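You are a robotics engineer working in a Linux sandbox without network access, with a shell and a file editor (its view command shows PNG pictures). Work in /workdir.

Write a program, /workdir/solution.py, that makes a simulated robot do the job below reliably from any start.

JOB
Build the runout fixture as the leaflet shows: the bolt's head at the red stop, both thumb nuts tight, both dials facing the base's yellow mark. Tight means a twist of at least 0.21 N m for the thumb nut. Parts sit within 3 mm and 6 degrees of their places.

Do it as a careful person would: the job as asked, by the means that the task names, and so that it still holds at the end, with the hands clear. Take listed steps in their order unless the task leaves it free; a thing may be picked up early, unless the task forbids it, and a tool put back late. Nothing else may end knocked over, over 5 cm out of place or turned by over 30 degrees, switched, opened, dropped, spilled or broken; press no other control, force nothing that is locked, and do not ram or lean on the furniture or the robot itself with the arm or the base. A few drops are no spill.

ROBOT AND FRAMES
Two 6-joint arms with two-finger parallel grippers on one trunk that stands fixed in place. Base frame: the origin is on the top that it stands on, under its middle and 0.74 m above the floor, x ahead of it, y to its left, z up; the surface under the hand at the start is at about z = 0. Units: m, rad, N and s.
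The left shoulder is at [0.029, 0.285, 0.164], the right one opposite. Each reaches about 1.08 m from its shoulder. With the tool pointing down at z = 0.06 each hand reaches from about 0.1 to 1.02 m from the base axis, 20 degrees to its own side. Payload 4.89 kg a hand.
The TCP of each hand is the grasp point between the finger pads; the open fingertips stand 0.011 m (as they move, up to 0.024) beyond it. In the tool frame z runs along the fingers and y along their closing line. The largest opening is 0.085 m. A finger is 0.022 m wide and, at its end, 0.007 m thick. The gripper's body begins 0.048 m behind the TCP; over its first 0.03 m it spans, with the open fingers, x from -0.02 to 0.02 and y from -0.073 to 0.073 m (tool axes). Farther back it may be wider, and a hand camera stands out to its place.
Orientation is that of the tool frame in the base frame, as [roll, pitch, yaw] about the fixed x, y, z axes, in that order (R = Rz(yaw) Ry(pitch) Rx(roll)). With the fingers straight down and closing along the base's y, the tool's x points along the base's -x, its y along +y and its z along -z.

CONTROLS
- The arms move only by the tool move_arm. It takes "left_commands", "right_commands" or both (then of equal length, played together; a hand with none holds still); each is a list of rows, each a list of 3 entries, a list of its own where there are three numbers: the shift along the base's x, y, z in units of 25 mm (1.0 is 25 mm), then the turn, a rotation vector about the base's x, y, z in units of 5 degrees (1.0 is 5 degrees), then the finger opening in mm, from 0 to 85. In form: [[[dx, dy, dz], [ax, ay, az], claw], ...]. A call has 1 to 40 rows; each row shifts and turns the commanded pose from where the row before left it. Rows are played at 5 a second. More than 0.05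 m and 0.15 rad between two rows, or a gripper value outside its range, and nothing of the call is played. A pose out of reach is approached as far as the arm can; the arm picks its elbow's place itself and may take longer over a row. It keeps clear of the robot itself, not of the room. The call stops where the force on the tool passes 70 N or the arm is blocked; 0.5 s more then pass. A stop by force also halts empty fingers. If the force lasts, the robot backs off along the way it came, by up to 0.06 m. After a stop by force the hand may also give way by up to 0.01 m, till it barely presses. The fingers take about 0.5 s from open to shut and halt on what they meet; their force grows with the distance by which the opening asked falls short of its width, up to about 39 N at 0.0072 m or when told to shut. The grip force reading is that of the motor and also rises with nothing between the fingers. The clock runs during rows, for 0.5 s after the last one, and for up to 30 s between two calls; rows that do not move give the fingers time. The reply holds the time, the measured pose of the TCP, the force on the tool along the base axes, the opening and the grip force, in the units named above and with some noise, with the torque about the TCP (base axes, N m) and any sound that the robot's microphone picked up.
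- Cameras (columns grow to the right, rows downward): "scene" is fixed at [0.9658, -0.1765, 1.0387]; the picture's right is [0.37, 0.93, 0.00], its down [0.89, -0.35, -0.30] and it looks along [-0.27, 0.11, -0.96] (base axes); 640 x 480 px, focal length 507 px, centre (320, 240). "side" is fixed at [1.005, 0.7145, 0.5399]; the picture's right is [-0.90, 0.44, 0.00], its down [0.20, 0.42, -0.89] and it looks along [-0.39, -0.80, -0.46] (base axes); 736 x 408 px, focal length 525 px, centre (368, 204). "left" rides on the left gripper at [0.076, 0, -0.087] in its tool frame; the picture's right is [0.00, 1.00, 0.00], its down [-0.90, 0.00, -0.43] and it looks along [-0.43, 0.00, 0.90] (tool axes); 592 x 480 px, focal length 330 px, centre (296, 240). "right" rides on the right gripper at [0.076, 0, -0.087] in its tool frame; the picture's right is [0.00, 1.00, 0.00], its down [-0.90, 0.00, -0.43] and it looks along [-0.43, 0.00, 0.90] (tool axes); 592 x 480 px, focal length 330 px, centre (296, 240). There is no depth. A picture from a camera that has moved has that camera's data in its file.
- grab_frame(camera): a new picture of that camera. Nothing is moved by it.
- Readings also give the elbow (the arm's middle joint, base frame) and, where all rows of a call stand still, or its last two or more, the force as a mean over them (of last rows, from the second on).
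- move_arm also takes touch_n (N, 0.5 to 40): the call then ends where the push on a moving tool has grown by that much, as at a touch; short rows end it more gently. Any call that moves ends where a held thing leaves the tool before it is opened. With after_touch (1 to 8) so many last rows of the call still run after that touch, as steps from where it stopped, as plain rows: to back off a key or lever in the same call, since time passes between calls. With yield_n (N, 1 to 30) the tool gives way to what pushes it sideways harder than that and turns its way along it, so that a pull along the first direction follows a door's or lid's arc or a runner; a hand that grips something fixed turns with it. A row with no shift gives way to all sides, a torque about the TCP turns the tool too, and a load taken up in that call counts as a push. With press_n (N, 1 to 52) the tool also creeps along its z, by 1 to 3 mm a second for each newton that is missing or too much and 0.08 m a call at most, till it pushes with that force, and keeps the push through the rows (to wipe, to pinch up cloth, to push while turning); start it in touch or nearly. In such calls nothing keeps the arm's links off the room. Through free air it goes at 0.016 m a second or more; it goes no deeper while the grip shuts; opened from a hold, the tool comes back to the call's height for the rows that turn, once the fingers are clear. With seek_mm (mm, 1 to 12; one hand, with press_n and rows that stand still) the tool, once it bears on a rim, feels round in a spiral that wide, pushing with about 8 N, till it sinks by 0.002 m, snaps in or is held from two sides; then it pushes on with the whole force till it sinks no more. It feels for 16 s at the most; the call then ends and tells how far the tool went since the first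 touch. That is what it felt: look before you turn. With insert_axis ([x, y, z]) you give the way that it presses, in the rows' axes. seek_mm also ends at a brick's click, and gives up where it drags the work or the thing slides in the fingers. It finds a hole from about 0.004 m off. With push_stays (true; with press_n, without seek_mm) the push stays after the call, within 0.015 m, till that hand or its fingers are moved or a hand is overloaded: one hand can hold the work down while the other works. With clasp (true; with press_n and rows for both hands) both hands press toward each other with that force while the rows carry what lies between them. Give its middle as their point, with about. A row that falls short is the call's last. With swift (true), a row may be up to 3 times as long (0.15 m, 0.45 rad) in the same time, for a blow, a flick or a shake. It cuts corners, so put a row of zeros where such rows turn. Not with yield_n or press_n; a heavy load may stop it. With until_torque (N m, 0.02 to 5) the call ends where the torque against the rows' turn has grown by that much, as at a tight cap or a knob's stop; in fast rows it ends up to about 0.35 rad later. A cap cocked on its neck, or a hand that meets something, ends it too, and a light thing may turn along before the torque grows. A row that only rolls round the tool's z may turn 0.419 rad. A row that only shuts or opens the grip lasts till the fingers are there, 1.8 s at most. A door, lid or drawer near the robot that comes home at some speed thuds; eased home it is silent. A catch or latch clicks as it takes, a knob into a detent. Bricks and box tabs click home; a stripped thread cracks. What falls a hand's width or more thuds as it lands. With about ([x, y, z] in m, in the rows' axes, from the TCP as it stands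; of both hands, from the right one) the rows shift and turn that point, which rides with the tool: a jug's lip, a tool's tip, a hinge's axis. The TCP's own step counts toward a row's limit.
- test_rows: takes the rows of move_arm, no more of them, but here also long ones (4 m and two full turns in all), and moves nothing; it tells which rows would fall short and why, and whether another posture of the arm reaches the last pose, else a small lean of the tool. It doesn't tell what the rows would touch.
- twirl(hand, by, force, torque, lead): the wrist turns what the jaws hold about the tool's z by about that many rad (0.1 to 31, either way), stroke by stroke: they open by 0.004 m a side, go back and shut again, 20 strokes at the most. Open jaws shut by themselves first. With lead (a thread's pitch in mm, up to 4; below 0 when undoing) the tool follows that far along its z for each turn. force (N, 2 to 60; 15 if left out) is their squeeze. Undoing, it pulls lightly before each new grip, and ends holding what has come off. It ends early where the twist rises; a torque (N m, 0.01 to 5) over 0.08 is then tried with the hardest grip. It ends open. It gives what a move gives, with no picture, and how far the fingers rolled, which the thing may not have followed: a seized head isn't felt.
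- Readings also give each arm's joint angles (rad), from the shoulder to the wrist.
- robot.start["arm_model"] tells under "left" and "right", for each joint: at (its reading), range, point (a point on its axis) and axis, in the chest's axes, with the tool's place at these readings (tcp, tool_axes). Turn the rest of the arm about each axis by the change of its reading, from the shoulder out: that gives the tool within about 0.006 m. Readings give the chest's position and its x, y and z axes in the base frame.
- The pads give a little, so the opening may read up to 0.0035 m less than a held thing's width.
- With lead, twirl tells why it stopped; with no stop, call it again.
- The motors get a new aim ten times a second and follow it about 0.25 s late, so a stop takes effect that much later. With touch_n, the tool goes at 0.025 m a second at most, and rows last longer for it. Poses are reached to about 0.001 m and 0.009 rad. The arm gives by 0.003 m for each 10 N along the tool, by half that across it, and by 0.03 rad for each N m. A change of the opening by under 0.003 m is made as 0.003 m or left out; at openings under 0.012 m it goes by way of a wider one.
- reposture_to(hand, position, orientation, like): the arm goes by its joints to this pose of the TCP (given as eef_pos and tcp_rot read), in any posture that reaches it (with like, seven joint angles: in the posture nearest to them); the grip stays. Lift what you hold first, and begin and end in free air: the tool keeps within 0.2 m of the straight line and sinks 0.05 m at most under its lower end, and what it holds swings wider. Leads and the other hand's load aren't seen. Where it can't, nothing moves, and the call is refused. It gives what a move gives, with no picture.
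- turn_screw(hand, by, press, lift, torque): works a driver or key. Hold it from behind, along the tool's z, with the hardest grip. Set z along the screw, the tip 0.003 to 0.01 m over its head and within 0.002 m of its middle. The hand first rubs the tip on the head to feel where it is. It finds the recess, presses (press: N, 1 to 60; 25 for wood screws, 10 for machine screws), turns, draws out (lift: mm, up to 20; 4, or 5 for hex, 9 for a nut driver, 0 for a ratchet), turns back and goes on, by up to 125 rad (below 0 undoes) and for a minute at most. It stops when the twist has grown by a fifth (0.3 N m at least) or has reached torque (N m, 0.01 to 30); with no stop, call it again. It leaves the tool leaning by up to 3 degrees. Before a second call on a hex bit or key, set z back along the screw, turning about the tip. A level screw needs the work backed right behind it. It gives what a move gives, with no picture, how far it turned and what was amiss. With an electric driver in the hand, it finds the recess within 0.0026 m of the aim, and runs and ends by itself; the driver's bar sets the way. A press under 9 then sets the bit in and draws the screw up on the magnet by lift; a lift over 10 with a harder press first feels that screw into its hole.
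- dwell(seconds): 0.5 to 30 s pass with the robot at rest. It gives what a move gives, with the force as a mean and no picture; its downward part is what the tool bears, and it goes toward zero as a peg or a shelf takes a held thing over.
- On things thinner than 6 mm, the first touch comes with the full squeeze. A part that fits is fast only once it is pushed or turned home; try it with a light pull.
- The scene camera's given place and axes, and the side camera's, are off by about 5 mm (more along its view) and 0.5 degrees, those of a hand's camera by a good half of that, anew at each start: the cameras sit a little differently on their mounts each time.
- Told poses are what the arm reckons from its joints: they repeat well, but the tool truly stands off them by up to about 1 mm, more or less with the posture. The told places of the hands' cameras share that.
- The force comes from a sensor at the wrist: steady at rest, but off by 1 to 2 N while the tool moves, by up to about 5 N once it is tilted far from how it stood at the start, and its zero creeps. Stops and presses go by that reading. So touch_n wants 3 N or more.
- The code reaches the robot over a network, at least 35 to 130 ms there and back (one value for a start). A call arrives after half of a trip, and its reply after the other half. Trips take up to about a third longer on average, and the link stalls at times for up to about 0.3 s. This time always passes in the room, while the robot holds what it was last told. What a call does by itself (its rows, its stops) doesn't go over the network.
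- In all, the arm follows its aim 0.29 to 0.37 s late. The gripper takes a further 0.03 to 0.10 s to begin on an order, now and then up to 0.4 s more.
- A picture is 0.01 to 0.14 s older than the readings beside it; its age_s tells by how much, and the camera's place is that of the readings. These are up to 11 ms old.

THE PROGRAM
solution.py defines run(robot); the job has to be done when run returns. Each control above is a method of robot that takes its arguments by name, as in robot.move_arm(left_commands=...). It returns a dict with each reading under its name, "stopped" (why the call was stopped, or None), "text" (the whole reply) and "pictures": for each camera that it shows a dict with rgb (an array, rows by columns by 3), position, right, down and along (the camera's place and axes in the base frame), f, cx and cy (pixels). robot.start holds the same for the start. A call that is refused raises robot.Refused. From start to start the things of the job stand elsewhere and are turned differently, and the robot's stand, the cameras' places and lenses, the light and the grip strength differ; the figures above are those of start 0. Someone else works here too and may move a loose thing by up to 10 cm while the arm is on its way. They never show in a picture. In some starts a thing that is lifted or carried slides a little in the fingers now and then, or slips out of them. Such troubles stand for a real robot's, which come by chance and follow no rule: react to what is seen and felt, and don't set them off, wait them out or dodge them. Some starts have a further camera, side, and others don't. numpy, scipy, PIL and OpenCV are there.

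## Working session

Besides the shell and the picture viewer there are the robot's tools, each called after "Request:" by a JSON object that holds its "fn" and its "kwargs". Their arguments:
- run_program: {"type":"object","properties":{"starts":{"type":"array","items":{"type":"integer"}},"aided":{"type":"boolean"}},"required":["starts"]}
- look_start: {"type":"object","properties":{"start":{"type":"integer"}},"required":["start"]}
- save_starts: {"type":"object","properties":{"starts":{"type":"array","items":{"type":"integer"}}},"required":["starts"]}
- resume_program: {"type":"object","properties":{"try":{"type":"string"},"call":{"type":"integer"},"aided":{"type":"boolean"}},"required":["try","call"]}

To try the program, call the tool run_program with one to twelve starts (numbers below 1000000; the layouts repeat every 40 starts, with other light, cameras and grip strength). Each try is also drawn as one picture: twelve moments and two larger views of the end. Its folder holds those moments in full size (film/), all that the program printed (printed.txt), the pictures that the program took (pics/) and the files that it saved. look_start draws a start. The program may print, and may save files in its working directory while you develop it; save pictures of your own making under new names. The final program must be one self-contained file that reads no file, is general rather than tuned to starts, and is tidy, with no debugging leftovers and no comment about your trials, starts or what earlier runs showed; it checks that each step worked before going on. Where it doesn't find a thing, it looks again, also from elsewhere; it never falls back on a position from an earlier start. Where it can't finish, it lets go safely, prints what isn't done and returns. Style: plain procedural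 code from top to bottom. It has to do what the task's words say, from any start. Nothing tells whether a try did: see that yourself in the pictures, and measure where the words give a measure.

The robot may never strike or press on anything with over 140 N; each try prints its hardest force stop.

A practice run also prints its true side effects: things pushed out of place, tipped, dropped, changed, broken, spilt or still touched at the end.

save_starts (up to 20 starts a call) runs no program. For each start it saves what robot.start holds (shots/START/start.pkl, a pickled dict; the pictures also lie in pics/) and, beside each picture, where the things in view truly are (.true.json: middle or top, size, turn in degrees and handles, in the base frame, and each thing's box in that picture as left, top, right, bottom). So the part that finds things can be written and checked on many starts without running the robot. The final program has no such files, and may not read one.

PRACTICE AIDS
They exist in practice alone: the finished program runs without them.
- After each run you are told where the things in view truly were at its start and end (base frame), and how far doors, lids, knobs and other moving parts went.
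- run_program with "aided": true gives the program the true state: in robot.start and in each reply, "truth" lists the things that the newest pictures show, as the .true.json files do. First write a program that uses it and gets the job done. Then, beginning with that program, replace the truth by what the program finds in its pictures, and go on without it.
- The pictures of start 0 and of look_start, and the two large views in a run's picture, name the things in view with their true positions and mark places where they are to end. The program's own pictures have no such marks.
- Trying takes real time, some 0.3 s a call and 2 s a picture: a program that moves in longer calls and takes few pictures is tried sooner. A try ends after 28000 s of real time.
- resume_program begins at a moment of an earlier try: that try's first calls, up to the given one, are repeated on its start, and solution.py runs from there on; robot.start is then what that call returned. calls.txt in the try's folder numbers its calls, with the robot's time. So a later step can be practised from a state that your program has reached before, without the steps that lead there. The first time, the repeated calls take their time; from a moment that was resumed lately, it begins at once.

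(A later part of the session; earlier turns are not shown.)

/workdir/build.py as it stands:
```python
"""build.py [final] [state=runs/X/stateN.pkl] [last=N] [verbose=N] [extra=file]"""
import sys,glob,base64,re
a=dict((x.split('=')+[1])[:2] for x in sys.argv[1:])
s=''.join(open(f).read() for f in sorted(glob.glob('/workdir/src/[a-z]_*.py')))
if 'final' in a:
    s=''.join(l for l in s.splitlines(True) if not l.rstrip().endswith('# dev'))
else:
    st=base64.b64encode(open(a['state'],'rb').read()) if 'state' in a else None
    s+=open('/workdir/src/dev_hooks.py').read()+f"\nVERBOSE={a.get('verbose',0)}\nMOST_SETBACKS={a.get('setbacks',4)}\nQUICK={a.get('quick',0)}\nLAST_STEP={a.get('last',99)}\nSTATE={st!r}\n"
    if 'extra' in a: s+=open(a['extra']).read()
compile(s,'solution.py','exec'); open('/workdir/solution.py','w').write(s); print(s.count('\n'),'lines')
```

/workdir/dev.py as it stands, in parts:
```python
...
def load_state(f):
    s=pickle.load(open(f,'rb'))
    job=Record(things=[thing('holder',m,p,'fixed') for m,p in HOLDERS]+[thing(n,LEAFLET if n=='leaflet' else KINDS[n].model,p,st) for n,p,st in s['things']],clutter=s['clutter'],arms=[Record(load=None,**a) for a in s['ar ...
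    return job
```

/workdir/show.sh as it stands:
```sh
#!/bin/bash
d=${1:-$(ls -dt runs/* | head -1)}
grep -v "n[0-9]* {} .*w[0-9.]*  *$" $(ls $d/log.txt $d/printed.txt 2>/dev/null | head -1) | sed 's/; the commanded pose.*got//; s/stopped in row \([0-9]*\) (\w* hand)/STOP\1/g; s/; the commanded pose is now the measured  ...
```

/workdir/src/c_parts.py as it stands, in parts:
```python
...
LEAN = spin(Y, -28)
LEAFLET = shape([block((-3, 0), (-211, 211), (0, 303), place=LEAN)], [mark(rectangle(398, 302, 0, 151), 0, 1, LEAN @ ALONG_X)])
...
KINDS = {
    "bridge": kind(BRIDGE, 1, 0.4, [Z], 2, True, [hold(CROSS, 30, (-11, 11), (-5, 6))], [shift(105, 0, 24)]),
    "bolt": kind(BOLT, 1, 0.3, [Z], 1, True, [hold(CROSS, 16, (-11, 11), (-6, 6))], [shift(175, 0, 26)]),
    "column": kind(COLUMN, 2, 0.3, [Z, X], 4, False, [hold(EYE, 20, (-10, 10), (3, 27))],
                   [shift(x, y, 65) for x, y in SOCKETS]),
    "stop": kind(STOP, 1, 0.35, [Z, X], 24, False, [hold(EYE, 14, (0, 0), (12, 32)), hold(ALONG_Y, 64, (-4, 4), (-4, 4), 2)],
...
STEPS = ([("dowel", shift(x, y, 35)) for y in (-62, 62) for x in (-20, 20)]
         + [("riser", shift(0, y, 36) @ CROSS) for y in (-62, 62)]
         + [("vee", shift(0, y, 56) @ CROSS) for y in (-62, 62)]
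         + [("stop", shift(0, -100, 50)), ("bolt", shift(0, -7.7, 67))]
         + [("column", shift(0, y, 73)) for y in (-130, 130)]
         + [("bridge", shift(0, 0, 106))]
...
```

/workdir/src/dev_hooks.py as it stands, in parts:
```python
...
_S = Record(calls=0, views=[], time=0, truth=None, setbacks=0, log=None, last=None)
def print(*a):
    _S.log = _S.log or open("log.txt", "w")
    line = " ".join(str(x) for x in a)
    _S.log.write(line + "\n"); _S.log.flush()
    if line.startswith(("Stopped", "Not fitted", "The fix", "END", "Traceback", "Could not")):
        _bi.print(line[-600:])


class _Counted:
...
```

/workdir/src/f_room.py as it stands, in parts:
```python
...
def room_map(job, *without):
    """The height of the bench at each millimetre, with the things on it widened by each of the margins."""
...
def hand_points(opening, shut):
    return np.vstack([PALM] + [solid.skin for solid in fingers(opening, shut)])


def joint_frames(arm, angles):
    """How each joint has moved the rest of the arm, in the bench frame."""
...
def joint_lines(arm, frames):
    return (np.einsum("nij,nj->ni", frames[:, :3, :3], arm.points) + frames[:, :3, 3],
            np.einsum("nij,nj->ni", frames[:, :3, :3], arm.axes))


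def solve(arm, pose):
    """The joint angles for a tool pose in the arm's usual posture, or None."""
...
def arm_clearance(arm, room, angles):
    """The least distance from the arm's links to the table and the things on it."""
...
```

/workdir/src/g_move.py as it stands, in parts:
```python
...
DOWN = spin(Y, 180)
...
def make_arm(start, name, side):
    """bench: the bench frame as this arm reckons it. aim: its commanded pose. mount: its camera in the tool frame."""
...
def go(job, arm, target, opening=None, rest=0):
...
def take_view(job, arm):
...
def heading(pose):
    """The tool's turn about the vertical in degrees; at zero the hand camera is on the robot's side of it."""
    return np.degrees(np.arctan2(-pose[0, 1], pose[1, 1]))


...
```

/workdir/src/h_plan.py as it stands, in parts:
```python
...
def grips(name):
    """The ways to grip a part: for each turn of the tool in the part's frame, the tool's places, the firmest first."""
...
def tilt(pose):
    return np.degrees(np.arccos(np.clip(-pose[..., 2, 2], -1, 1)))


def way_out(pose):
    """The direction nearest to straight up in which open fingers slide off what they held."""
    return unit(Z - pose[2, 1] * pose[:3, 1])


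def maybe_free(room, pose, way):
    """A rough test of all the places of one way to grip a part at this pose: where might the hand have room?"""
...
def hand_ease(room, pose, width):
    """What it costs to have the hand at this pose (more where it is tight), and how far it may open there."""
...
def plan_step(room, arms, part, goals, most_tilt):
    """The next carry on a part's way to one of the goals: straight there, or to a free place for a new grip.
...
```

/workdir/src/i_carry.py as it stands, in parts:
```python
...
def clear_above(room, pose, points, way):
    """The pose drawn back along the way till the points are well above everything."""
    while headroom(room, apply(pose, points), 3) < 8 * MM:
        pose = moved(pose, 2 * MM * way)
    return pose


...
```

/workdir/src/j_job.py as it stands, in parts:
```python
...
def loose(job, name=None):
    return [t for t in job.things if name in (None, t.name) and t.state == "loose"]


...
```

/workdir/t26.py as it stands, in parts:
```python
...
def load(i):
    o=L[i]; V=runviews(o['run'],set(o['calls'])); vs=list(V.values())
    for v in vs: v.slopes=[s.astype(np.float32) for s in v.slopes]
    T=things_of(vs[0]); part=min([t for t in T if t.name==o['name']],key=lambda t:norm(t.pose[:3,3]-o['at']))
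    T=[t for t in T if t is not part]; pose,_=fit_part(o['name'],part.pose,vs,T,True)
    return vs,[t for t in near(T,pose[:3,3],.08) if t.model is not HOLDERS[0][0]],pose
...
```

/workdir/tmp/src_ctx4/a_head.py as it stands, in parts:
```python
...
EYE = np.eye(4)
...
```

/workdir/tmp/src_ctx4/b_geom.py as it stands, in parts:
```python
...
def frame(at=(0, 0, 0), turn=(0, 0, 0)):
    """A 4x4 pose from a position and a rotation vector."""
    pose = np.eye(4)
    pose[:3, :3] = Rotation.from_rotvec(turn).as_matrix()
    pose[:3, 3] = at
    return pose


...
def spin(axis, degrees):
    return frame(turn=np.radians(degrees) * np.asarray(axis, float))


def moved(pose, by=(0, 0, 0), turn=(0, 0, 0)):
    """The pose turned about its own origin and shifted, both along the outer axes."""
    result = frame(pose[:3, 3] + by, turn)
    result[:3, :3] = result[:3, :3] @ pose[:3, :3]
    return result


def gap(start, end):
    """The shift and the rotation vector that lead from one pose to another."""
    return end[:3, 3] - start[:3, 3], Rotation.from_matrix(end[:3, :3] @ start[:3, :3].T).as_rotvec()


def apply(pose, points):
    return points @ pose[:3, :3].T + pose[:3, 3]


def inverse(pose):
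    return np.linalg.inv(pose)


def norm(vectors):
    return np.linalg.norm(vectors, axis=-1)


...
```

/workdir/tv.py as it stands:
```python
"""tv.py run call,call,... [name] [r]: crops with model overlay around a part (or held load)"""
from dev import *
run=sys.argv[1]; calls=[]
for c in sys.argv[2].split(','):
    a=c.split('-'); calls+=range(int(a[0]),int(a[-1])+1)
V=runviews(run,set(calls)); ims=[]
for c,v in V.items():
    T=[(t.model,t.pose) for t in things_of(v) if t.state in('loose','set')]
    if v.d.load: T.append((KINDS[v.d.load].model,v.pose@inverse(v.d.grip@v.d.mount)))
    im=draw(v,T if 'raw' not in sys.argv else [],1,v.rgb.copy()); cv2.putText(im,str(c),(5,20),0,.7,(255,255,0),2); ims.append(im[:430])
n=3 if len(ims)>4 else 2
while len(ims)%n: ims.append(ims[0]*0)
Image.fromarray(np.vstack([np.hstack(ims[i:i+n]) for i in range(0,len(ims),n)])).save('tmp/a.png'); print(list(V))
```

View /workdir/tmp/a.png

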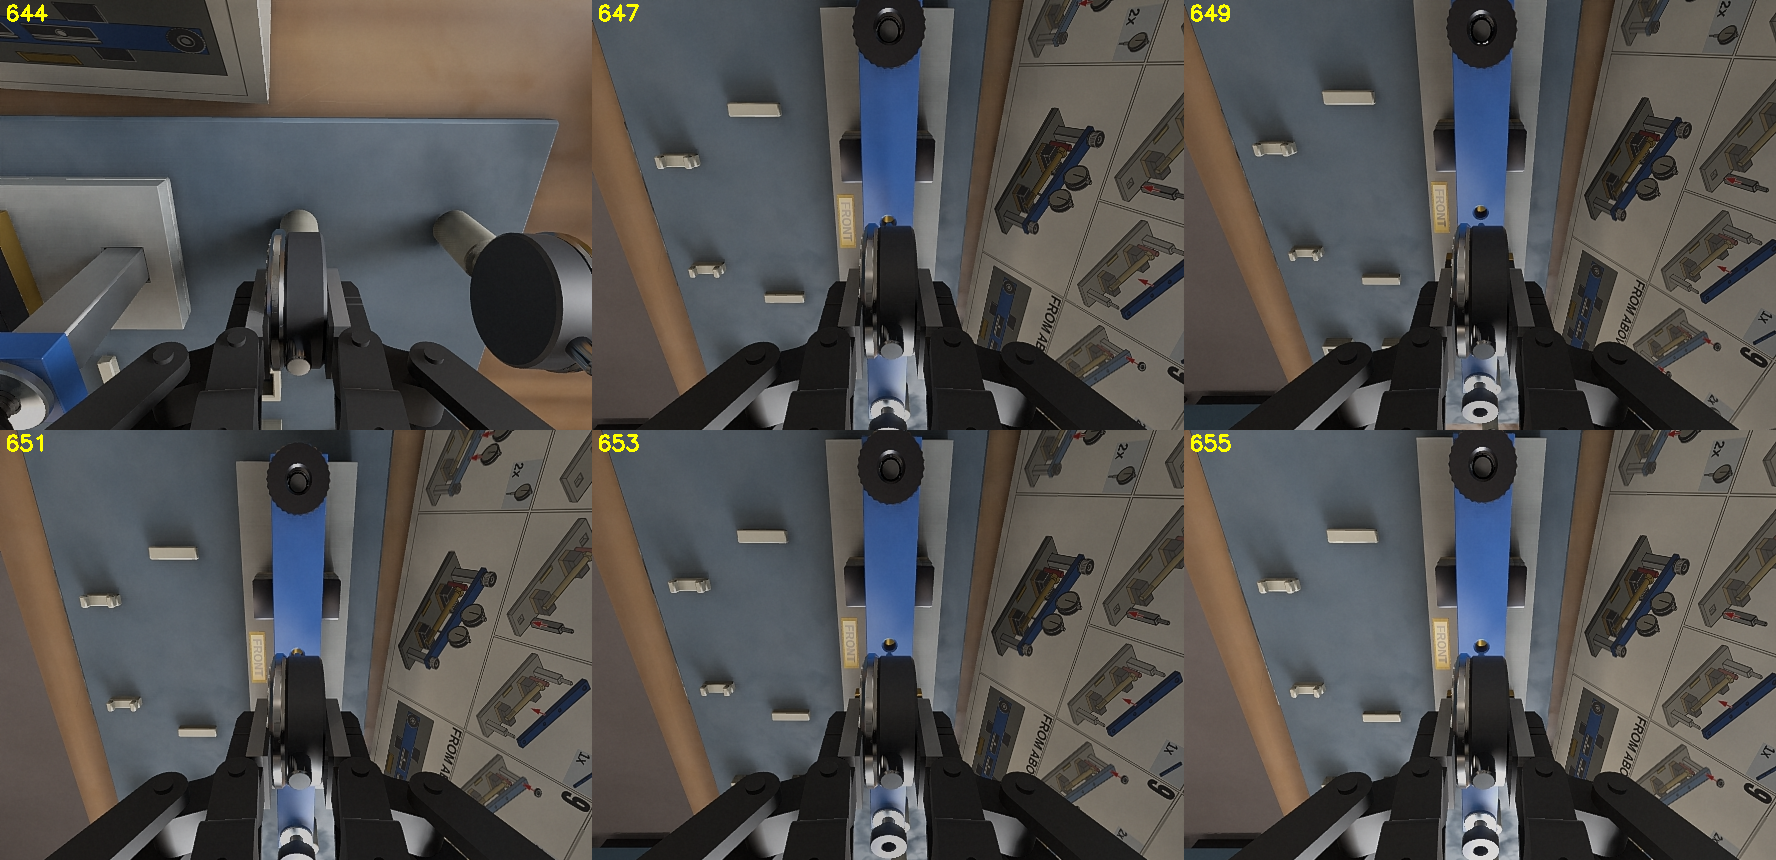

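```bash
cd /workdir; ./show.sh runs/020_start7 200 | grep -B4 -A8 "bolt has been"; ./show.sh runs/020_start5 200 | grep -B4 -A8 "bolt has been"; ./show.sh runs/020_start5 200 | sed -n '272,296p'; for s in 2 8 14 6 12; do ./show.sh runs/020_start$s 200 | grep "glance bolt"; done; ls runs/020_start5/*.pkl | tr '\n' ' '
```

```text
 #401 t723 located bridge at[105.2 0.6 24. ] d[-0. 0.6 0. ] r[ 0. -0. 0.] s0.71
 #401 t723 located bolt at[175.7 0.2 26. ] d[ 0.5 -0.7 0. ] r[-0. 0. -0.1] s0.46
plan bolt right True 0.2 0.0 0.0 16 32 32 [-0. -0. 10.]
 #403 t727 glance bolt at[175.5 0.5 22. ] d[-0.2 0.3 -4. ] r[-3.3 2.6 -0.1] s0.48
Trying again: the bolt has been moved.
 (at #403 t727)
 #416 t748 found bolt at[175.7 0.1 26. ] d[0. 0. 0.] r[0. 0. 0.] s0.45 up[ 0. -0. 1.]
CHECKPOINT call 416 done 9 t748 cpu155 missing []
 #422 t757 located bridge at[105.3 -0.1 24. ] d[ 0.1 -0.7 0. ] r[-0. 0. -0.] s0.71
 #422 t757 located bolt at[175.6 -0.2 26. ] d[-0.1 -0.3 0. ] r[-0. -0. 0.] s0.54
plan bolt right True 0.2 0.0 0.0 16 32 32 [ 0. -0. 10.]
 #424 t761 glance bolt at[176.1 0.3 26. ] d[0.4 0.5 0. ] r[-0.5 3.4 -0.1] s0.51
 #425 t764 r n7 {'touch_n': 6} at[176.3 0.5 36.2] err[ 0.7 0.7 -0.2] F[0.2 0.4 1. ] T[-3. 3. 1.] g0.0 w32.4 
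 #373 t686 located bridge at[105.4 -0.3 24. ] d[ 0.6 -0.5 0. ] r[-0. -0. -0.1] s0.67
 #373 t686 located bolt at[175.6 -0.6 26. ] d[ 0.3 -0.5 0. ] r[0. 0. 0.2] s0.45
plan bolt right True 0.2 0.0 0.0 16 32 32 [-0. -0. 10.]
 #375 t690 glance bolt at[175.7 -0.4 22.5] d[ 0.1 0.2 -3.5] r[-2.7 2.2 -0.1] s0.47
Trying again: the bolt has been moved.
 (at #375 t690)
 #388 t710 found bolt at[175.5 -0.5 26. ] d[0. 0. 0.] r[0. 0. 0.] s0.44 up[0. 0. 1.]
CHECKPOINT call 388 done 9 t710 cpu177 missing []
 #394 t719 located bridge at[105.1 -0.6 24. ] d[-0.3 -0.3 0. ] r[ 0. 0. -0.] s0.68
 #394 t719 located bolt at[175.4 -0.8 26. ] d[-0. -0.3 0. ] r[-0. 0. -0.1] s0.51
plan bolt right True 0.2 0.0 0.0 16 32 32 [ 0. -0. 10.]
 #396 t723 glance bolt at[175.4 -0.1 26.2] d[-0.1 0.7 0.2] r[-0.8 3.4 -0.1] s0.48
 #397 t726 r n6 {'touch_n': 6} at[176. -0.5 35.9] err[ 0.6 0.3 -0.5] F[0.8 0. 0.8] T[ 1. 14. 1.] g0.0 w31.8 
 #515 t929 glance washer at[ 1.2 127.6 118.3] d[ 1.2 -2.4 4.3] r[ 2.3 -4.4 0.9] s0.50
CHECKPOINT call 515 done 15 t929 cpu195 missing []
 #521 t937 located nut at[124.8 326.9 18. ] d[ 0.5 -0.4 -0. ] r[-0. -0. 7.8] s0.55
plan nut left True 2.5 0.0 0.0 28 44 44 [ 0. 0. 18.]
 #523 t940 glance nut at[124.9 325.4 20.3] d[ 0.2 -1.5 2.3] r[-0.1 1. -1. ] s0.47
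 #524 t942 l n5 {'touch_n': 6} at[124.7 327.4 36.9] err[-0. 0.5 0.5] F[0.6 0.4 0.7] T[-8. 9. 1.] g0.1 w44.4 
 #529 t951 slide nut at[ 0.4 0. 18.9] d[0. 0. 0.] r[0. 0. 0.] s0.54
 #530 t954 l n5 {'touch_n': 4} at[ -0.7 -130.2 151.6] err[-0.6 -0.7 4.2] F[0.7 0.6 0.4] T[-11. 8. -3.] g31.7 w29.6 STOP5: touch 
 #530 t954 lowered nut at[ -0.7 -130.2 151.6] d[-0.6 -0.7 1.2] r[-0.1 -0.1 -0.1] s0.00
 #531 t964 twirled 4.992 None w44.4 nut at[ -0.1 -129.9 150.1] d[0. 0. 0.] r[0. 0. 0.] s0.00
 #534 t967 glance nut at[ 0.4 -130. 132.4] d[ 0.1 -0.1 1.2] r[-1.6 1.9 -3.2] s0.43
CHECKPOINT call 534 done 16 t967 cpu197 missing []
 #541 t990 located nut at[191.6 390.7 8. ] d[ 0.3 -0.3 0. ] r[0. 0. 4.7] s0.54
plan nut left False 11.7 52.0 53.0 28 44 44 [-2. 0. 25.]
Trying again: the left arm did not get there (there is no free way).
 (at #541 t990)
 #548 t1003 located nut at[191.2 390.6 8. ] d[-0.3 -0. -0. ] r[-0. -0. 3.6] s0.53
plan nut left False 12.4 53.0 53.0 28 44 44 [-2. 0. 25.]
Trying again: the left arm did not get there (there is no free way).
 (at #548 t1003)
 #555 t1016 located nut at[191.6 390.3 8. ] d[ 0.3 -0.3 0. ] r[-0. -0. 0.9] s0.53
plan nut left False 13.6 53.0 53.0 28 44 44 [-2. 0. 25.]
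Trying again: the left arm did not get there (there is no free way).
 (at #555 t1016)
 #562 t1028 located nut at[191.4 390.6 8. ] d[-0.1 0.3 0. ] r[-0. 0. -0.] s0.55
 #418 t756 glance bolt at[175.5 -0.4 26.3] d[0.2 0.4 0.3] r[-0.9 3. 0. ] s0.58
 #429 t773 glance bolt at[-0.3 -6.9 68.2] d[-0.1 0.6 0.8] r[-0.9 3.7 0. ] s0.58
 #360 t658 glance bolt at[175.8 0.2 26.1] d[0.4 0.4 0.1] r[-0.7 3.2 -0. ] s0.52
 #371 t676 glance bolt at[ 0.2 -7.6 68.3] d[ 0.6 -0. 0.4] r[-1.2 4.1 -0.5] s0.54
 #348 t626 glance bolt at[175.7 -0.1 25.9] d[-0. 0.3 -0.1] r[-0.5 3.6 -0. ] s0.48
 #359 t645 glance bolt at[ 0.5 -7.5 68. ] d[ 0.9 -0.2 0.1] r[-0.6 0.1 0.3] s0.50
 #356 t608 glance bolt at[175.8 0.6 25.3] d[ 0.1 0.5 -0.7] r[-0.5 3.5 -0.1] s0.50
 #367 t626 glance bolt at[ 0.1 -8. 67.5] d[ 0.4 0.2 -0.3] r[-0.5 -0.2 -0.1] s0.48
 #336 t593 glance bolt at[175.5 -1. 22.8] d[ 0.2 0.2 -3.2] r[-2.7 2.3 -0.2] s0.48
 #347 t610 glance bolt at[-0.3 -7.8 67.8] d[ 0.2 -0.1 -0. ] r[0.4 2.8 0.6] s0.51
runs/020_start5/state118.pkl runs/020_start5/state138.pkl runs/020_start5/state159.pkl runs/020_start5/state186.pkl runs/020_start5/state212.pkl runs/020_start5/state239.pkl runs/020_start5/state265.pkl runs/020_start5/state285.pkl runs/020_start5/state304.pkl runs/020_start5/state323.pkl runs/020_start5/state344.pkl runs/020_start5/state367.pkl runs/020_start5/state388.pkl runs/020_start5/state407.pkl runs/020_start5/state433.pkl runs/020_start5/state457.pkl runs/020_start5/state476.pkl runs/020_start5/state495.pkl runs/020_start5/state515.pkl runs/020_start5/state534.pkl runs/020_start5/state77.pkl runs/020_start5/state97.pkl runs/020_start5/views.pkl 
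```

```bash
cd /workdir; cat t32.py; python - <<'E'
import pickle
D=pickle.load(open('/workdir/runs/020_start6/views.pkl','rb'))
d=[x for x in D if x['load']=='dial'][-1]
print(d['call'], d['truth'])
E
```

```text
from dev import *
STEM=Record(solids=DIAL.solids,radius=DIAL.radius,edges=DIAL.edges[norm(DIAL.edges[:,1:3])>27.5*MM])
def inhand(view,held):
    by_rim=abs(held[1,0])<.5
    SL=np.eye(6)[[0,2,4] if by_rim else [0,2]]
    guesses=[moved(shift(x,0,z)@held,turn=np.radians(t)*Y) for x,z,t in lattice((-4,0,4),(0,4,8),(-10,0,10) if by_rim else (0,))]
    pose,s0=best_fit(DIAL,guesses,[view],freedom=SL)
    roll=np.r_[0,0,0,pose[:3,0]][None]
    fits=[(r,*fit(STEM,pose@spin(X,r),[view],(),(1.5,1),roll)) for r in range(-15,16)]
    r,p,s=max(fits,key=lambda f:f[2]-0.004*abs(f[0]))
    if s<.22: p=pose
    p,s2=fit(DIAL,p,[view],(),(1.5,1,1),np.vstack([SL,roll]))
    return p,s0,s,s2,[round(f[2]*100) for f in fits[7:24]]
ims=[]
lo,hi=map(int,sys.argv[1].split(','))
for run in sys.argv[2:]:
    V=runviews(run,lambda d:d['load']=='dial' and lo<d['width']<hi and (d['call']<520 or hi<40)); last=None
    for c,v in V.items():
        if last is None or c-last>6: held=inverse(v.d.grip)
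        last=c
        v.pose=v.d.mount; t=time.time(); p,s0,s,s2,sc=inhand(v,held)
        tip=lambda q:apply(q,np.array([0,0,-.067]))
        B=held; R=B[:3,:3]
        print(run[9:],c,'s %.2f %.2f %.2f'%(s0,s,s2),R.T@(p[:3,3]-B[:3,3])*1000,'tip',R.T@(tip(p)-tip(B))*1000,'rot',np.degrees(R.T@gap(B,p)[1]),' '.join(map(str,sc)))
        im=draw(v,[(DIAL,p)],1,v.rgb.copy()); im=cv2.resize(im[60:440,106:486],(300,300)); cv2.putText(im,f'{run[4:]} {c}',(3,14),0,.45,(255,255,0),1); ims.append(im)
ims=ims[:12]
ims+=[ims[0]*0]*(-len(ims)%6)
Image.fromarray(np.vstack([np.hstack(ims[i:i+6]) for i in range(0,len(ims),6)])).save('tmp/a.png')
545 [{'name': 'dowel pin', 'centre': [0.455, -0.038, 0.035], 'size': [0.012, 0.012, 0.034], 'yaw': 85.0, 'tilt': 0, 'foot_top_z': [0.018, 0.052]}, {'name': 'dowel pin', 'centre': [0.495, -0.038, 0.035], 'size': [0.012, 0.012, 0.034], 'yaw': 163.0, 'tilt': 1, 'foot_top_z': [0.018, 0.052]}, {'name': 'dowel pin', 'centre': [0.495, -0.162, 0.035], 'size': [0.012, 0.012, 0.034], 'yaw': 4.0, 'tilt': 1, 'foot_top_z': [0.018, 0.052]}, {'name': 'dowel pin', 'centre': [0.455, -0.162, 0.035], 'size': [0.012, 0.012, 0.034], 'yaw': 23.0, 'tilt': 1, 'foot_top_z': [0.018, 0.052]}, {'name': 'riser block', 'centre': [0.475, -0.038, 0.036], 'size': [0.03, 0.064, 0.012], 'yaw': 90.0, 'tilt': 0, 'foot_top_z': [0.03, 0.042]}, {'name': 'vee block', 'centre': [0.475, -0.038, 0.056], 'size': [0.03, 0.064, 0.028], 'yaw': -90.0, 'tilt': 0, 'foot_top_z': [0.042, 0.07]}, {'name': 'riser block', 'centre': [0.475, -0.162, 0.036], 'size': [0.03, 0.064, 0.012], 'yaw': 90.0, 'tilt': 0, 'foot_top_z': [0.03, 0.042]}, {'name': 'vee block', 'centre': [0.475, -0.163, 0.056], 'size': [0.03, 0.064, 0.028], 'yaw': -90.0, 'tilt': 0, 'foot_top_z': [0.042, 0.07]}, {'name': 'end stop', 'centre':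 [0.475, -0.2, 0.05], 'size': [0.014, 0.014, 0.064], 'yaw': 91.0, 'tilt': 0, 'foot_top_z': [0.018, 0.082]}, {'name': 'long test bolt', 'centre': [0.475, -0.108, 0.067], 'size': [0.024, 0.028, 0.17], 'yaw': 180.0, 'tilt': 90, 'foot_top_z': [0.054, 0.08]}, {'name': 'gauge bridge', 'centre': [0.475, -0.1, 0.106], 'size': [0.29, 0.03, 0.012], 'yaw': 90.0, 'tilt': 0, 'foot_top_z': [0.1, 0.112]}, {'name': 'square column', 'centre': [0.475, 0.03, 0.073], 'size': [0.02, 0.02, 0.11], 'yaw': 88.0, 'tilt': 0, 'foot_top_z': [0.018, 0.128]}, {'name': 'thick washer', 'centre': [0.475, 0.03, 0.114], 'size': [0.026, 0.026, 0.004], 'yaw': 84.0, 'tilt': 0, 'foot_top_z': [0.112, 0.116]}, {'name': 'square column', 'centre': [0.475, -0.23, 0.073], 'size': [0.02, 0.02, 0.11], 'yaw': -2.0, 'tilt': 0, 'foot_top_z': [0.018, 0.128]}, {'name': 'thick washer', 'centre': [0.476, -0.229, 0.114], 'size': [0.026, 0.026, 0.004], 'yaw': 80.0, 'tilt': 0, 'foot_top_z': [0.112, 0.116]}, {'name': 'dial gauge', 'centre': [0.476, -0.066, 0.173], 'size': [0.054, 0.019, 0.102], 'yaw': 90.0, 'tilt': 1, 'foot_top_z': [0.121, 0.224]}]
```

```bash
cd /workdir; cat > t35.py <<'E'
from dev import *
job=load_state(sys.argv[1]); name=sys.argv[2]
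for a in job.arms: print(a.name,a.bench[:3,3]*1000,np.degrees(gap(EYE,a.bench)[1][2]),a.pose[:3,3]*1000,a.angles*57.3)
L=[t for t in job.things if t.name=='leaflet'][0]; print('leaflet',L.pose[:3,3]*1000,np.degrees(gap(EYE,L.pose)[1]))
print(apply(job.arms[0].bench@L.pose,LEAFLET.corners)*1000)
a=job.arms[0]
for a in job.arms:
    f=joint_frames(a,a.zero); p,ax=joint_lines(a,f); print(a.name); print(apply(a.bench,p)*1000); print(ax)
part=loose(job,name)[0]; print(part.pose[:3,3]*1000)
room=room_map(job,part)
for a in job.arms:
  for yaw in range(0,360,30):
    pose=moved(spin(Z,yaw)@DOWN,part.pose[:3,3]+.018*Z); q=solve(a,pose)
    print(a.name,yaw,None if q is None else (q*57.3,round(arm_clearance(a,room,q)*1000)),hand_ease(room,pose,28))
E
python t35.py runs/020_start5/state534.pkl nut
```

```text
right [425.1 100.2  -0.4] 0.1472121229237368 [-125.9 -519.6  421. ] [-33.8 -37.3   0.  103.1  65.7  90.  -34.1]
left [424.9  99.8  -0.2] 0.06091191637510719 [  -0.6 -130.7  172.2] [  37.6   14.5    0.    99.8  114.3   89.9 -143.6]
leaflet [-91.1   6.    0. ] [0.  0.2 3. ]
[[ 345.4 -104.7   -0.4]
 [ 322.5  316.7   -0.4]
 [ 319.8  316.6   -1.8]
 [ 342.8 -104.8   -1.8]
 [ 204.1 -112.4  267.5]
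 [ 181.1  309.   267.5]
 [ 178.5  308.8  266.1]
 [ 201.4 -112.5  266.1]]
right
[[  60.  -420.   164. ]
 [  21.7 -287.4  164. ]
 [  21.7 -287.4  164. ]
 [ 105.8 -399.5  586.1]
 [ 482.3 -290.6  576.6]
 [ 447.  -168.6  576.6]
 [ 543.1 -140.8  476.7]]
[[ 0.   0.   1. ]
 [-0.3  1.   0. ]
 [ 0.   0.   0. ]
 [-0.3  1.   0. ]
 [ 0.3 -1.   0. ]
 [-1.  -0.3 -0. ]
 [ 0.   0.  -1. ]]
left
[[ 60.  420.  164. ]
 [ 50.7 282.3 164. ]
 [ 50.7 282.3 164. ]
 [ 27.8 415.2 587.8]
 [408.  389.4 495.8]
 [399.4 262.7 495.8]
 [499.2 255.9 395.9]]
[[ 0.   0.  -1. ]
 [ 0.1  1.   0. ]
 [ 0.   0.   0. ]
 [ 0.1  1.   0. ]
 [-0.1 -1.   0. ]
 [ 1.  -0.1  0. ]
 [-0.   0.   1. ]]
[191.3 391.    8. ]
right 0 None (1.6, 34)
right 30 None (1.6, 34)
right 60 None (0, 44)
right 90 None (0, 44)
right 120 None (0, 44)
right 150 None (1.6, 34)
right 180 None (1.6, 34)
right 210 None (1.6, 34)
right 240 None (0, 44)
right 270 None (0, 44)
right 300 None (0, 44)
right 330 None (1.6, 34)
left 0 (array([-21.1,  24. ,   0. , 112.4, 136.4,  90. , -21. ]), -27) (1.6, 34)
left 30 (array([-21.1,  24. ,   0. , 112.4, 136.4,  90. ,   9. ]), -27) (1.6, 34)
left 60 (array([-21.1,  24. ,   0. , 112.4, 136.4,  90. ,  39. ]), -27) (0, 44)
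left 90 (array([-21.1,  24. ,   0. , 112.4, 136.4,  90. ,  69. ]), -27) (0, 44)
left 120 (array([-21.1,  24. ,   0. , 112.4, 136.4,  90. ,  99. ]), -27) (0, 44)
left 150 (array([-21.1,  24. ,   0. , 112.4, 136.4,  90. , 129. ]), -27) (1.6, 34)
left 180 (array([-21.1,  24. ,   0. , 112.4, 136.4,  90. , 159. ]), -27) (1.6, 34)
left 210 None (1.6, 34)
left 240 (array([ -21.1,   24. ,    0. ,  112.4,  136.4,   90. , -141. ]), -27) (0, 44)
left 270 (array([ -21.1,   24. ,    0. ,  112.4,  136.4,   90. , -111. ]), -27) (0, 44)
left 300 (array([-21.1,  24. ,   0. , 112.4, 136.4,  90. , -81. ]), -27) (0, 44)
left 330 (array([-21.1,  24. ,   0. , 112.4, 136.4,  90. , -51. ]), -27) (1.6, 34)
```

```bash
cd /workdir; cat > t36.py <<'E'
from dev import *
job=load_state('runs/020_start5/state534.pkl')
D=[d for d in pickle.load(open('runs/020_start5/views.pkl','rb')) if 534<d['call']<=541]
arm=job.arms[1]; print(arm.ranges*57.3)
part=loose(job,'nut')[0]
for d in D:
    p=inverse(arm.bench)@d['told']; q=solve(arm,p); print(d['call'],p[:3,3]*1000,heading(p),q*57.3,arm_clearance(arm,room_map(job),q)*1000)
arm.aim=arm.told=d['told']; arm.pose=p; arm.angles=q
goal=[g for n,g in STEPS if n=='nut'][1]
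t=time.time(); plan=plan_step(room_map(job,part),[arm],part,[goal@t for t in KINDS['nut'].turns],0); print(time.time()-t,plan.cost,plan.final)
room=room_map(job)
for nm,g in (('grasp',plan.start@plan.grip),('goal',plan.goal@plan.grip)):
    q=solve(arm,g); print(nm,g[:3,3]*1000,g[:3,2],q*57.3,arm_clearance(arm,room,q)*1000)
grasp=plan.start@plan.grip
hover=clear_above(room,grasp,hand_points(plan.opening,0),way_out(grasp)); end=solve(arm,hover); print('hover',hover[:3,3]*1000,end*57.3,arm_clearance(arm,room,end)*1000)
start=arm.pose; target=hover
by = target[:3, 3] - start[:3, 3]
count = int(max(norm(by[:2]) / 0.04, abs(end - arm.angles).max() / 0.13)) + 1
shares = np.arange(count + 1) / count
path = [start] + [joint_frames(arm, arm.angles + share * (end - arm.angles))[-1] @ arm.tool for share in shares[1:-1]] + [target]
print('joint path',[round(arm_clearance(arm,room,arm.angles + share * (end - arm.angles))*1000) for share in shares])
path = [moved(pose, start[:3, 3] + share * by - pose[:3, 3]) for pose, share in zip(path, shares)]
for h in (.1,.2,.3,.4):
    Q=[solve(arm,moved(p,(h-p[2,3])*Z)) for p in path]
    print(h,[None if q is None else round(arm_clearance(arm,room,q)*1000) for q in Q])
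E
python t36.py; python - <<'E'
import pickle,glob,json,numpy as np,tools
for i in range(40):
    T=json.load(open(glob.glob(f'/workdir/shots/{i}/pics/*scene.true.json')[0]))
    if i==0: print(T if not isinstance(T,dict) else {k:(v if k!='things' else v[:2]) for k,v in T.items()})
    break
E
```

```text
[[-170.  170.]
 [ -95.  112.]
 [   0.    0.]
 [   2.  164.]
 [ -66.  273.]
 [-170.  170.]
 [-175.  175.]]
537 [ 88.8 352.   96.5] 123.8103389342228 [-21.2   4.3   0.  125.2 129.5  90.  102.7] 7.711716078325575
539 [126.2 319.7  96.4] 123.80064485537353 [-15.8   9.    0.  119.8 128.8  89.9 108. ] 10.725511095642355
541 [162.9 305.4  87.8] 123.85160834721647 [-13.1  14.3   0.  114.5 128.9  89.9 110.8] 6.650225362854124
0.7961173057556152 11.734817676529593 False
grasp [180.7 406.7  25. ] [ 0.4 -0.7 -0.6] [-44.7  27.8   0.  123.7 138.   38.7  72.9] -11.621378339941723
goal [173.  100.3  35. ] [ 0.   0.8 -0.6] [ 26.   40.9   0.   89.4 100.5 135.5 -51.2] 28.951438213753587
hover [180.7 406.7  49. ] [-44.7  24.3   0.  123.2 133.9  38.8  72.8] -13.957322667462455
joint path [7, -6, -18, -28, -31, -30, -21, -14]
0.1 [9, -2, -13, -23, -29, -29, -25, -19]
0.2 [22, 11, 0, -11, -19, -25, -26, -25]
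0.3 [29, 17, 6, -4, -13, -20, -24, -25]
0.4 [28, 16, 6, -4, -13, -19, -23, -25]
{'time_s': 0.0, 'things': [{'name': 'dowel pin', 'centre': [0.707, -0.22, 0.017], 'size': [0.012, 0.012, 0.034], 'yaw': 122.0, 'tilt': 0, 'foot_top_z': [0.0, 0.034], 'box': [246, 275, 254, 284]}, {'name': 'dowel pin', 'centre': [0.456, -0.431, 0.006], 'size': [0.012, 0.012, 0.034], 'yaw': 180.0, 'tilt': 90, 'foot_top_z': [-0.002, 0.014], 'box': [111, 205, 128, 215]}]}
```

```bash
cd /workdir; cat > t37.py <<'E'
from dev import *
job=load_state('runs/020_start5/state534.pkl')
arm=job.arms[1]; part=loose(job,'nut')[0]; room=room_map(job,part)
for way in grips('nut'):
    if tilt(way.turn)>65: continue
    row=[]
    for k in range(0,24,2):
        start=part.pose@KINDS['nut'].alike[k]; g=start@way.places[0][1]
        q=solve(arm,g); free=maybe_free(room,start,way).any()
        row.append('%4d:%4s%s'%(np.degrees(np.arctan2(g[1,2],g[0,2])),'-' if q is None else round(arm_clearance(arm,room,q)*1000),'f' if free else ' '))
    print('%3.0f %.1f'%(tilt(way.turn),way.places[0][0]),' '.join(row))
E
python t37.py
```

```text
  0 0.2 -137: -28f -137: -28f -137: -28f -137: -28f -137: -28f -137: -28f -137: -28f -137: -28f -137: -28f -137: -28f -137: -28f -137: -29f
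  8 0.2 -176: -31f -146: -32f -116: -33f  -86: -33f  -56: -32f  -26: -30f    3: -28f   33: -25f   63: -24f   93: -24f  123: -27f  153: -29f
 15 0.2 -176: -36f -146: -36f -116: -35f  -86: -34f  -56: -34f  -26: -33f    3: -29f   33: -23f   63: -21f   93: -21f  123: -26f  153: -32f
 23 0.2 -176: -41f -146: -38f -116: -36f  -86: -34f  -56: -33f  -26: -33f    3: -32f   33: -24f   63: -18f   93: -18f  123: -26f  153: -36f
 30 0.2 -176: -48f -146: -36f -116: -33f  -86: -30f  -56: -30f  -26: -32f    3: -34f   33: -27f   63: -18f   93: -17f  123: -27f  153: -42f
 37 0.2 -176: -46f -146: -35f -116: -29f  -86: -23f  -56: -22f  -26: -26f    3: -35f   33: -34f   63: -20f   93: -16f  123: -28f  153: -47f
 45 0.2 -176: -43f -146: -35f -116: -24f  -86: -20f  -56: -18f  -26: -43f    3: -43f   33: -44f   63: -24f   93: -17f  123: -31f  153: -45f
 52 0.2 -176: -42f -146: -32f -116: -22f  -86: -16f  -56: -12f  -26: -53f    3: -35f   33: -50f   63: -45f   93: -21f  123: -37f  153: -43 
 60 0.1 -176: -41  -146: -29  -116: -19   -86: -11   -56:  -8   -26: -45     3: -48    33: -46    63: -44    93: -25   123: -45   153: -43 
 60 0.1    3: -48    33: -46    63: -44    93: -25   123: -45   153: -43  -176:   -  -146:   -  -116: -19   -86: -11   -56:  -8   -26: -44 
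 53 0.2    3: -35    33: -50    63: -45    93: -21   123: -37   153: -43  -176:   -  -146:   -  -116: -22   -86: -16   -56: -12   -26: -53 
 45 0.2    3: -43f   33: -44f   63: -24f   93: -17f  123: -30f  153: -45  -176:   -f -146:   -f -116: -24f  -86: -20f  -56: -18f  -26: -44f
 38 0.2    3: -35f   33: -34f   63: -20f   93: -16f  123: -28f  153: -47  -176:   -f -146:   -f -116: -29f  -86: -23f  -56: -22f  -26: -26f
 30 0.2    3: -35f   33: -27f   63: -18f   93: -17f  123: -27f  153: -42f -176: -48f -146:   -f -116: -33f  -86: -30f  -56: -30f  -26: -32f
 23 0.2    3: -32f   33: -24f   63: -18f   93: -18f  123: -26f  153: -36f -176: -41f -146:   -f -116: -36f  -86: -34f  -56: -33f  -26: -33f
 15 0.2    3: -29f   33: -23f   63: -21f   93: -21f  123: -26f  153: -32f -176: -36f -146: -36f -116: -35f  -86: -34f  -56: -34f  -26: -32f
  8 0.2    3: -28f   33: -25f   63: -24f   93: -24f  123: -27f  153: -29f -176: -31f -146: -32f -116: -33f  -86: -33f  -56: -32f  -26: -30f
```

```bash
cd /workdir; cat > t38.py <<'E'
from dev import *
def board_dist(arm,L,q):
    points, axes = joint_lines(arm, joint_frames(arm, q))
    elbow = points[3] + (points[1] - points[3]) @ axes[1] * axes[1]
    c=np.linspace(points[1],elbow,200)[:190]
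    loc=apply(inverse(L@LEAN),c)*1000
    d=norm(loc-np.clip(loc,[-3,-211,0],[0,211,303])); i=d.argmin()
    return d[i]-50,loc[i]
if __name__=='__main__':
  for run in sys.argv[1:]:
    st=sorted(glob.glob(f'runs/{run}/state*.pkl'))
    if not st: continue
    job=load_state(st[0]); L=[t for t in job.things if t.name=='leaflet'][0].pose
    arms={a.name:a for a in job.arms}
    import re
    out=[]
    for l in open(f'runs/{run}/calls.txt'): pass
    D=pickle.load(open(f'runs/{run}/views.pkl','rb'))
    for d in D:
        a=arms[d['arm']]; p=inverse(a.bench)@d['told']; q=solve(a,p)
        if q is not None: out.append((*board_dist(a,L,q),d['call'],d['arm'],p[:3,3]*1000))
    out.sort(key=lambda o:o[0])
    print(run,job.arms[0].bench[:2,3]*1000,L[:2,3]*1000,np.degrees(gap(EYE,L)[1]))
    for o in out[:3]: print('   %.0f'%o[0],*o[1:])
E
python t38.py 020_start{2,5,6,7,8,12,14} 019_start{0,2,4,8,14,19}; head -5 runs/020_start2/calls.txt | cut -c1-300; tail -n 30 runs/020_start9/printed.txt; cat runs/020_start9/log.txt | head -3
```

```text
020_start2 [425.3  99.9] [-99.3  -1.2] [ 0.  -0.4 -1.4]
   -12 [-28.  200.3 332.2] 625 left [190.  359.   36.3]
   -7 [-32.4 198.6 334.4] 622 left [189.8 359.2  58.5]
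   2 [-35.2 189.2 343.7] 107 left [ 84.3 377.   30.8]
020_start5 [425.1 100.2] [-91.1   6. ] [0.  0.2 3. ]
   -8 [-37.3 209.  327.5] 65 left [162.2 447.5 213.6]
   1 [-40.4 201.7 337.5] 526 left [124.6 327.3  36.9]
   1 [-46.2 204.5 330.4] 63 left [150.  418.1 213.7]
020_start6 [475.2 -99.9] [-100.   -10.8] [-0.   0.2 -1.4]
   13 [ -33.8 -197.5  357.7] 233 right [ 237.7 -318.8   38.2]
   13 [ -32.5 -191.1  358.6] 226 right [ 297.7 -281.9  107. ]
   13 [ -42.  -209.   352.8] 316 right [ 152.7 -396.6   20.8]
020_start7 [475.   50.4] [-74.1 -50.8] [-0.  -0.8 -0. ]
   27 [ -15.3 -200.2  378.6] 408 right [288.6   6.1 182.7]
   28 [ -15.  -182.6  380.4] 420 right [260.2  55.7 168.7]
   32 [-14.9 232.5 381.6] 108 left [177.2 126.   34.6]
020_start8 [ 474.9 -100.2] [-95.2  -7.7] [0.  0.  0.7]
   5 [ -19.1 -169.2  355.7] 260 right [ 238.3 -184.9   25.1]
   10 [ -22.7 -169.3  360.2] 257 right [ 238.4 -185.1   50.8]
   13 [ -49.5 -229.2  341.1] 301 right [  66.1 -406.6   22.5]
020_start12 [475.  -49.4] [-85.   10.4] [ 0.  -0.2 -0.9]
   31 [ -31.7 -265.3  355.7] 256 right [ 235.2 -365.7   32.8]
   32 [ -32.9 -264.5  357.8] 253 right [ 238.9 -363.9   49.8]
   34 [ -35.2 -268.9  354.9] 249 right [ 314.9 -392.2  103.4]
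020_start14 [ 425. -100.] [-75.5   0.3] [0.  0.2 0.1]
   5 [ -44.3 -212.8  339.8] 462 right [ 210.6 -483.4  215.5]
   8 [ -36.6 -198.1  350. ] 211 right [ 290.7 -322.8  107.5]
   8 [ -47.6 -211.   339.7] 460 right [ 206.2 -475.7  216.1]
019_start0 [475.2 -50.1] [-97.9   7.9] [ 0.  -0.9 -4.4]
   13 [  -7.2 -274.4  292.8] 307 right [ 261.8 -384.5   64.7]
   14 [  -6.9 -274.5  288.1] 310 right [ 262.2 -384.4   24.9]
   21 [ -21.  -264.5  345.7] 265 right [ 315.8 -301.5   98.2]
019_start2 [425.2  99.8] [-91.8  -0.1] [-0.   0.3 -4.3]
   12 [-55.1 194.3 336.8] 100 left [ 90.  444.1  96.2]
   16 [-54.2 190.1 343.9] 88 left [-37.7 291.8  34.5]
   18 [-46.1 179.8 355.4] 107 left [ 83.3 380.9  30. ]
019_start4 [475.5  50.1] [-99.6  11.7] [-0.  -0.1  5. ]
   21 [-22.7 277.6 315.5] 477 left [203.  382.   54.7]
   21 [-21.  278.7 311.7] 480 left [203.  382.   29.1]
   26 [-38.8 248.5 358.9] 433 left [249.8 306.5 106.2]
019_start8 [ 474.9 -100.2] [-94.8  -8.1] [0.  0.  0.6]
   5 [ -19.3 -169.4  355.8] 262 right [ 238.4 -184.8   25.1]
   11 [ -23.  -169.3  360.1] 259 right [ 238.5 -184.2   50.7]
   13 [ -50.1 -228.7  341.5] 299 right [  66.2 -406.4   23.8]
019_start14 [425.1 -99.9] [-75.6   0.2] [0.  0.4 0.1]
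   8 [ -37.4 -198.9  350.2] 331 right [ 289.7 -323.5  107.1]
   11 [ -37.6 -197.5  352.8] 394 right [ 291.3 -313.7  113.1]
   12 [ -53.8 -210.8  338.1] 420 right [  23.5 -410.7   21.5]
019_start19 [474.8 -49.8] [-89.2  14.6] [-0.  -0.2  2.2]
   19 [ -22.  -238.3  363.7] 267 right [ 240.2 -242.    24.1]
   25 [ -25.8 -238.3  368.7] 264 right [ 239.5 -242.2   50.9]
   30 [ -19.2 -166.3  381.6] 82 right [279.   88.3 105.7]
1 2.6 s move_arm
2 4.7 s move_arm
3 4.8 s grab_frame
4 5.0 s grab_frame
5 7.5 s move_arm
Stopped: the left arm did not get there (stopped in row 8 (left hand): the arm was blocked; the commanded pose is now the measured one).
Not fitted: dowel, dowel, dowel, dowel, riser, riser, vee, vee, stop, bolt, column, column, bridge, washer, washer, nut, nut, dial, dial.
END call 6 t10 cpu1 setbacks 0 mem 170 cores 2
  #1 t2 l n8 {} at[314.2 409.7 411.2] err[ 14.2 -10.3  -8.8] F[ 0.4 -0.3 -0.2] T[6. 5. 1.] g0.0 w85.1 stopped in row 8 (left hand): the arm was blocked; the commanded pose is now the measured one left joints allow a turn about the tool's z of: [2.443, -3.491] the left upper arm leant on something, up to 18 N stops so far: 1 stopped in row 8 (left hand): the arm was blocked; the commanded pose is now the measured one
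Stopped: the left arm did not get there (stopped in row 8 (left hand): the arm was blocked; the commanded pose is now the measured one).
TRUE dowel pin [ 662. -148.   17.] 0 17
```

```bash
cd /workdir; cat > tmp/x_back.py <<'E'
def run(robot):
    robot=_Counted(robot)
    job = Record(robot=robot, arms=[make_arm(robot.start, "right", -1), make_arm(robot.start, "left", 1)], things=[], clutter=[], doubted=[], shunned=[], searches=[], sweeps=0, disturbed=False)
    arm=job.arms[0]
    for at,yaw,pitch in (((0.38,-0.22,0.33),110,-35),((0.33,-0.22,0.25),105,-50),((0.30,-0.22,0.18),95,-55),((0.25,-0.22,0.18),90,-55)):
        pose=frame(at)@spin(Z,yaw)@spin(Y,pitch)@DOWN
        try:
            go(job,arm,pose,85,rest=1); take_view(job,arm); _bi.print(arm.angles)
        except Trouble as t: _bi.print(t)
    _pickle.dump(_S.views, open("views.pkl", "wb"))
E
python build.py extra=tmp/x_back.py
```

```text
1819 lines
```

Request:
{"fn": "run_program", "kwargs": {"starts": [9], "aided": true}}

```text
start 9: the program ran to its end; ended at 9 s after 7 calls; force stops 0; side effects: none; picture: runs/021_start9/film.png
truly, at the start (base frame, m): dowel pin middle [0.662, -0.148, 0.017], turned 17.0 degrees; dowel pin middle [0.304, -0.21, 0.017], turned 164.0 degrees; dowel pin middle [0.503, -0.065, 0.027], turned 158.0 degrees; dowel pin middle [0.42, -0.095, 0.027], turned 90.0 degrees; riser block middle [0.49, -0.313, 0.006], turned -129.0 degrees; vee block middle [0.639, -0.04, 0.024], turned -58.0 degrees; riser block middle [0.47, -0.166, 0.016], turned 31.0 degrees; vee block middle [0.575, -0.197, 0.024], turned -159.0 degrees; end stop middle [0.39, -0.162, 0.042], turned 90.0 degrees; long test bolt middle [0.6, 0.1, 0.026], turned -180.0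 degrees; gauge bridge middle [0.53, 0.1, 0.024], turned 90.0 degrees; square column middle [0.595, 0.297, 0.065], turned 90.0 degrees; thick washer middle [0.595, 0.365, 0.02], turned 90.0 degrees; square column middle [0.525, 0.297, 0.065], turned 90.0 degrees; thick washer middle [0.526, 0.365, 0.02], turned 100.0 degrees; dial gauge middle [0.481, 0.38, 0.02], turned 130.0 degrees
truly, at the end (base frame, m): dowel pin middle [0.662, -0.148, 0.017], turned 17.0 degrees; dowel pin middle [0.304, -0.21, 0.017], turned 164.0 degrees; dowel pin middle [0.503, -0.065, 0.027], turned 158.0 degrees; dowel pin middle [0.42, -0.095, 0.027], turned 90.0 degrees; riser block middle [0.49, -0.313, 0.006], turned -129.0 degrees; vee block middle [0.639, -0.04, 0.024], turned -58.0 degrees; riser block middle [0.47, -0.166, 0.016], turned 31.0 degrees; vee block middle [0.575, -0.197, 0.024], turned -159.0 degrees; end stop middle [0.39, -0.162, 0.042], turned 90.0 degrees; long test bolt middle [0.6, 0.1, 0.026], turned -180.0 degrees; gauge bridge middle [0.53, 0.1, 0.024], turned 90.0 degrees; square column middle [0.595, 0.297, 0.065], turned 90.0 degrees; thick washer middle [0.595, 0.365, 0.02], turned 90.0 degrees; square column middle [0.525, 0.297, 0.065], turned 90.0 degrees; thick washer middle [0.526, 0.365, 0.02], turned 100.0 degrees; dial gauge middle [0.481, 0.38, 0.02], turned 130.0 degrees
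[-0.2 -0.3  0.   1.9  1.2  1.1 -2.2]
[-0.4 -0.4  0.   2.2  1.2  0.9 -2.4]
[-0.5 -0.6  0.   2.5  1.2  0.8 -2.5]
the right arm did not get there (it fell short)
```

```bash
cd /workdir; python tv.py 021_start9 1-9 raw
```

```text
[2, 4, 6]
```

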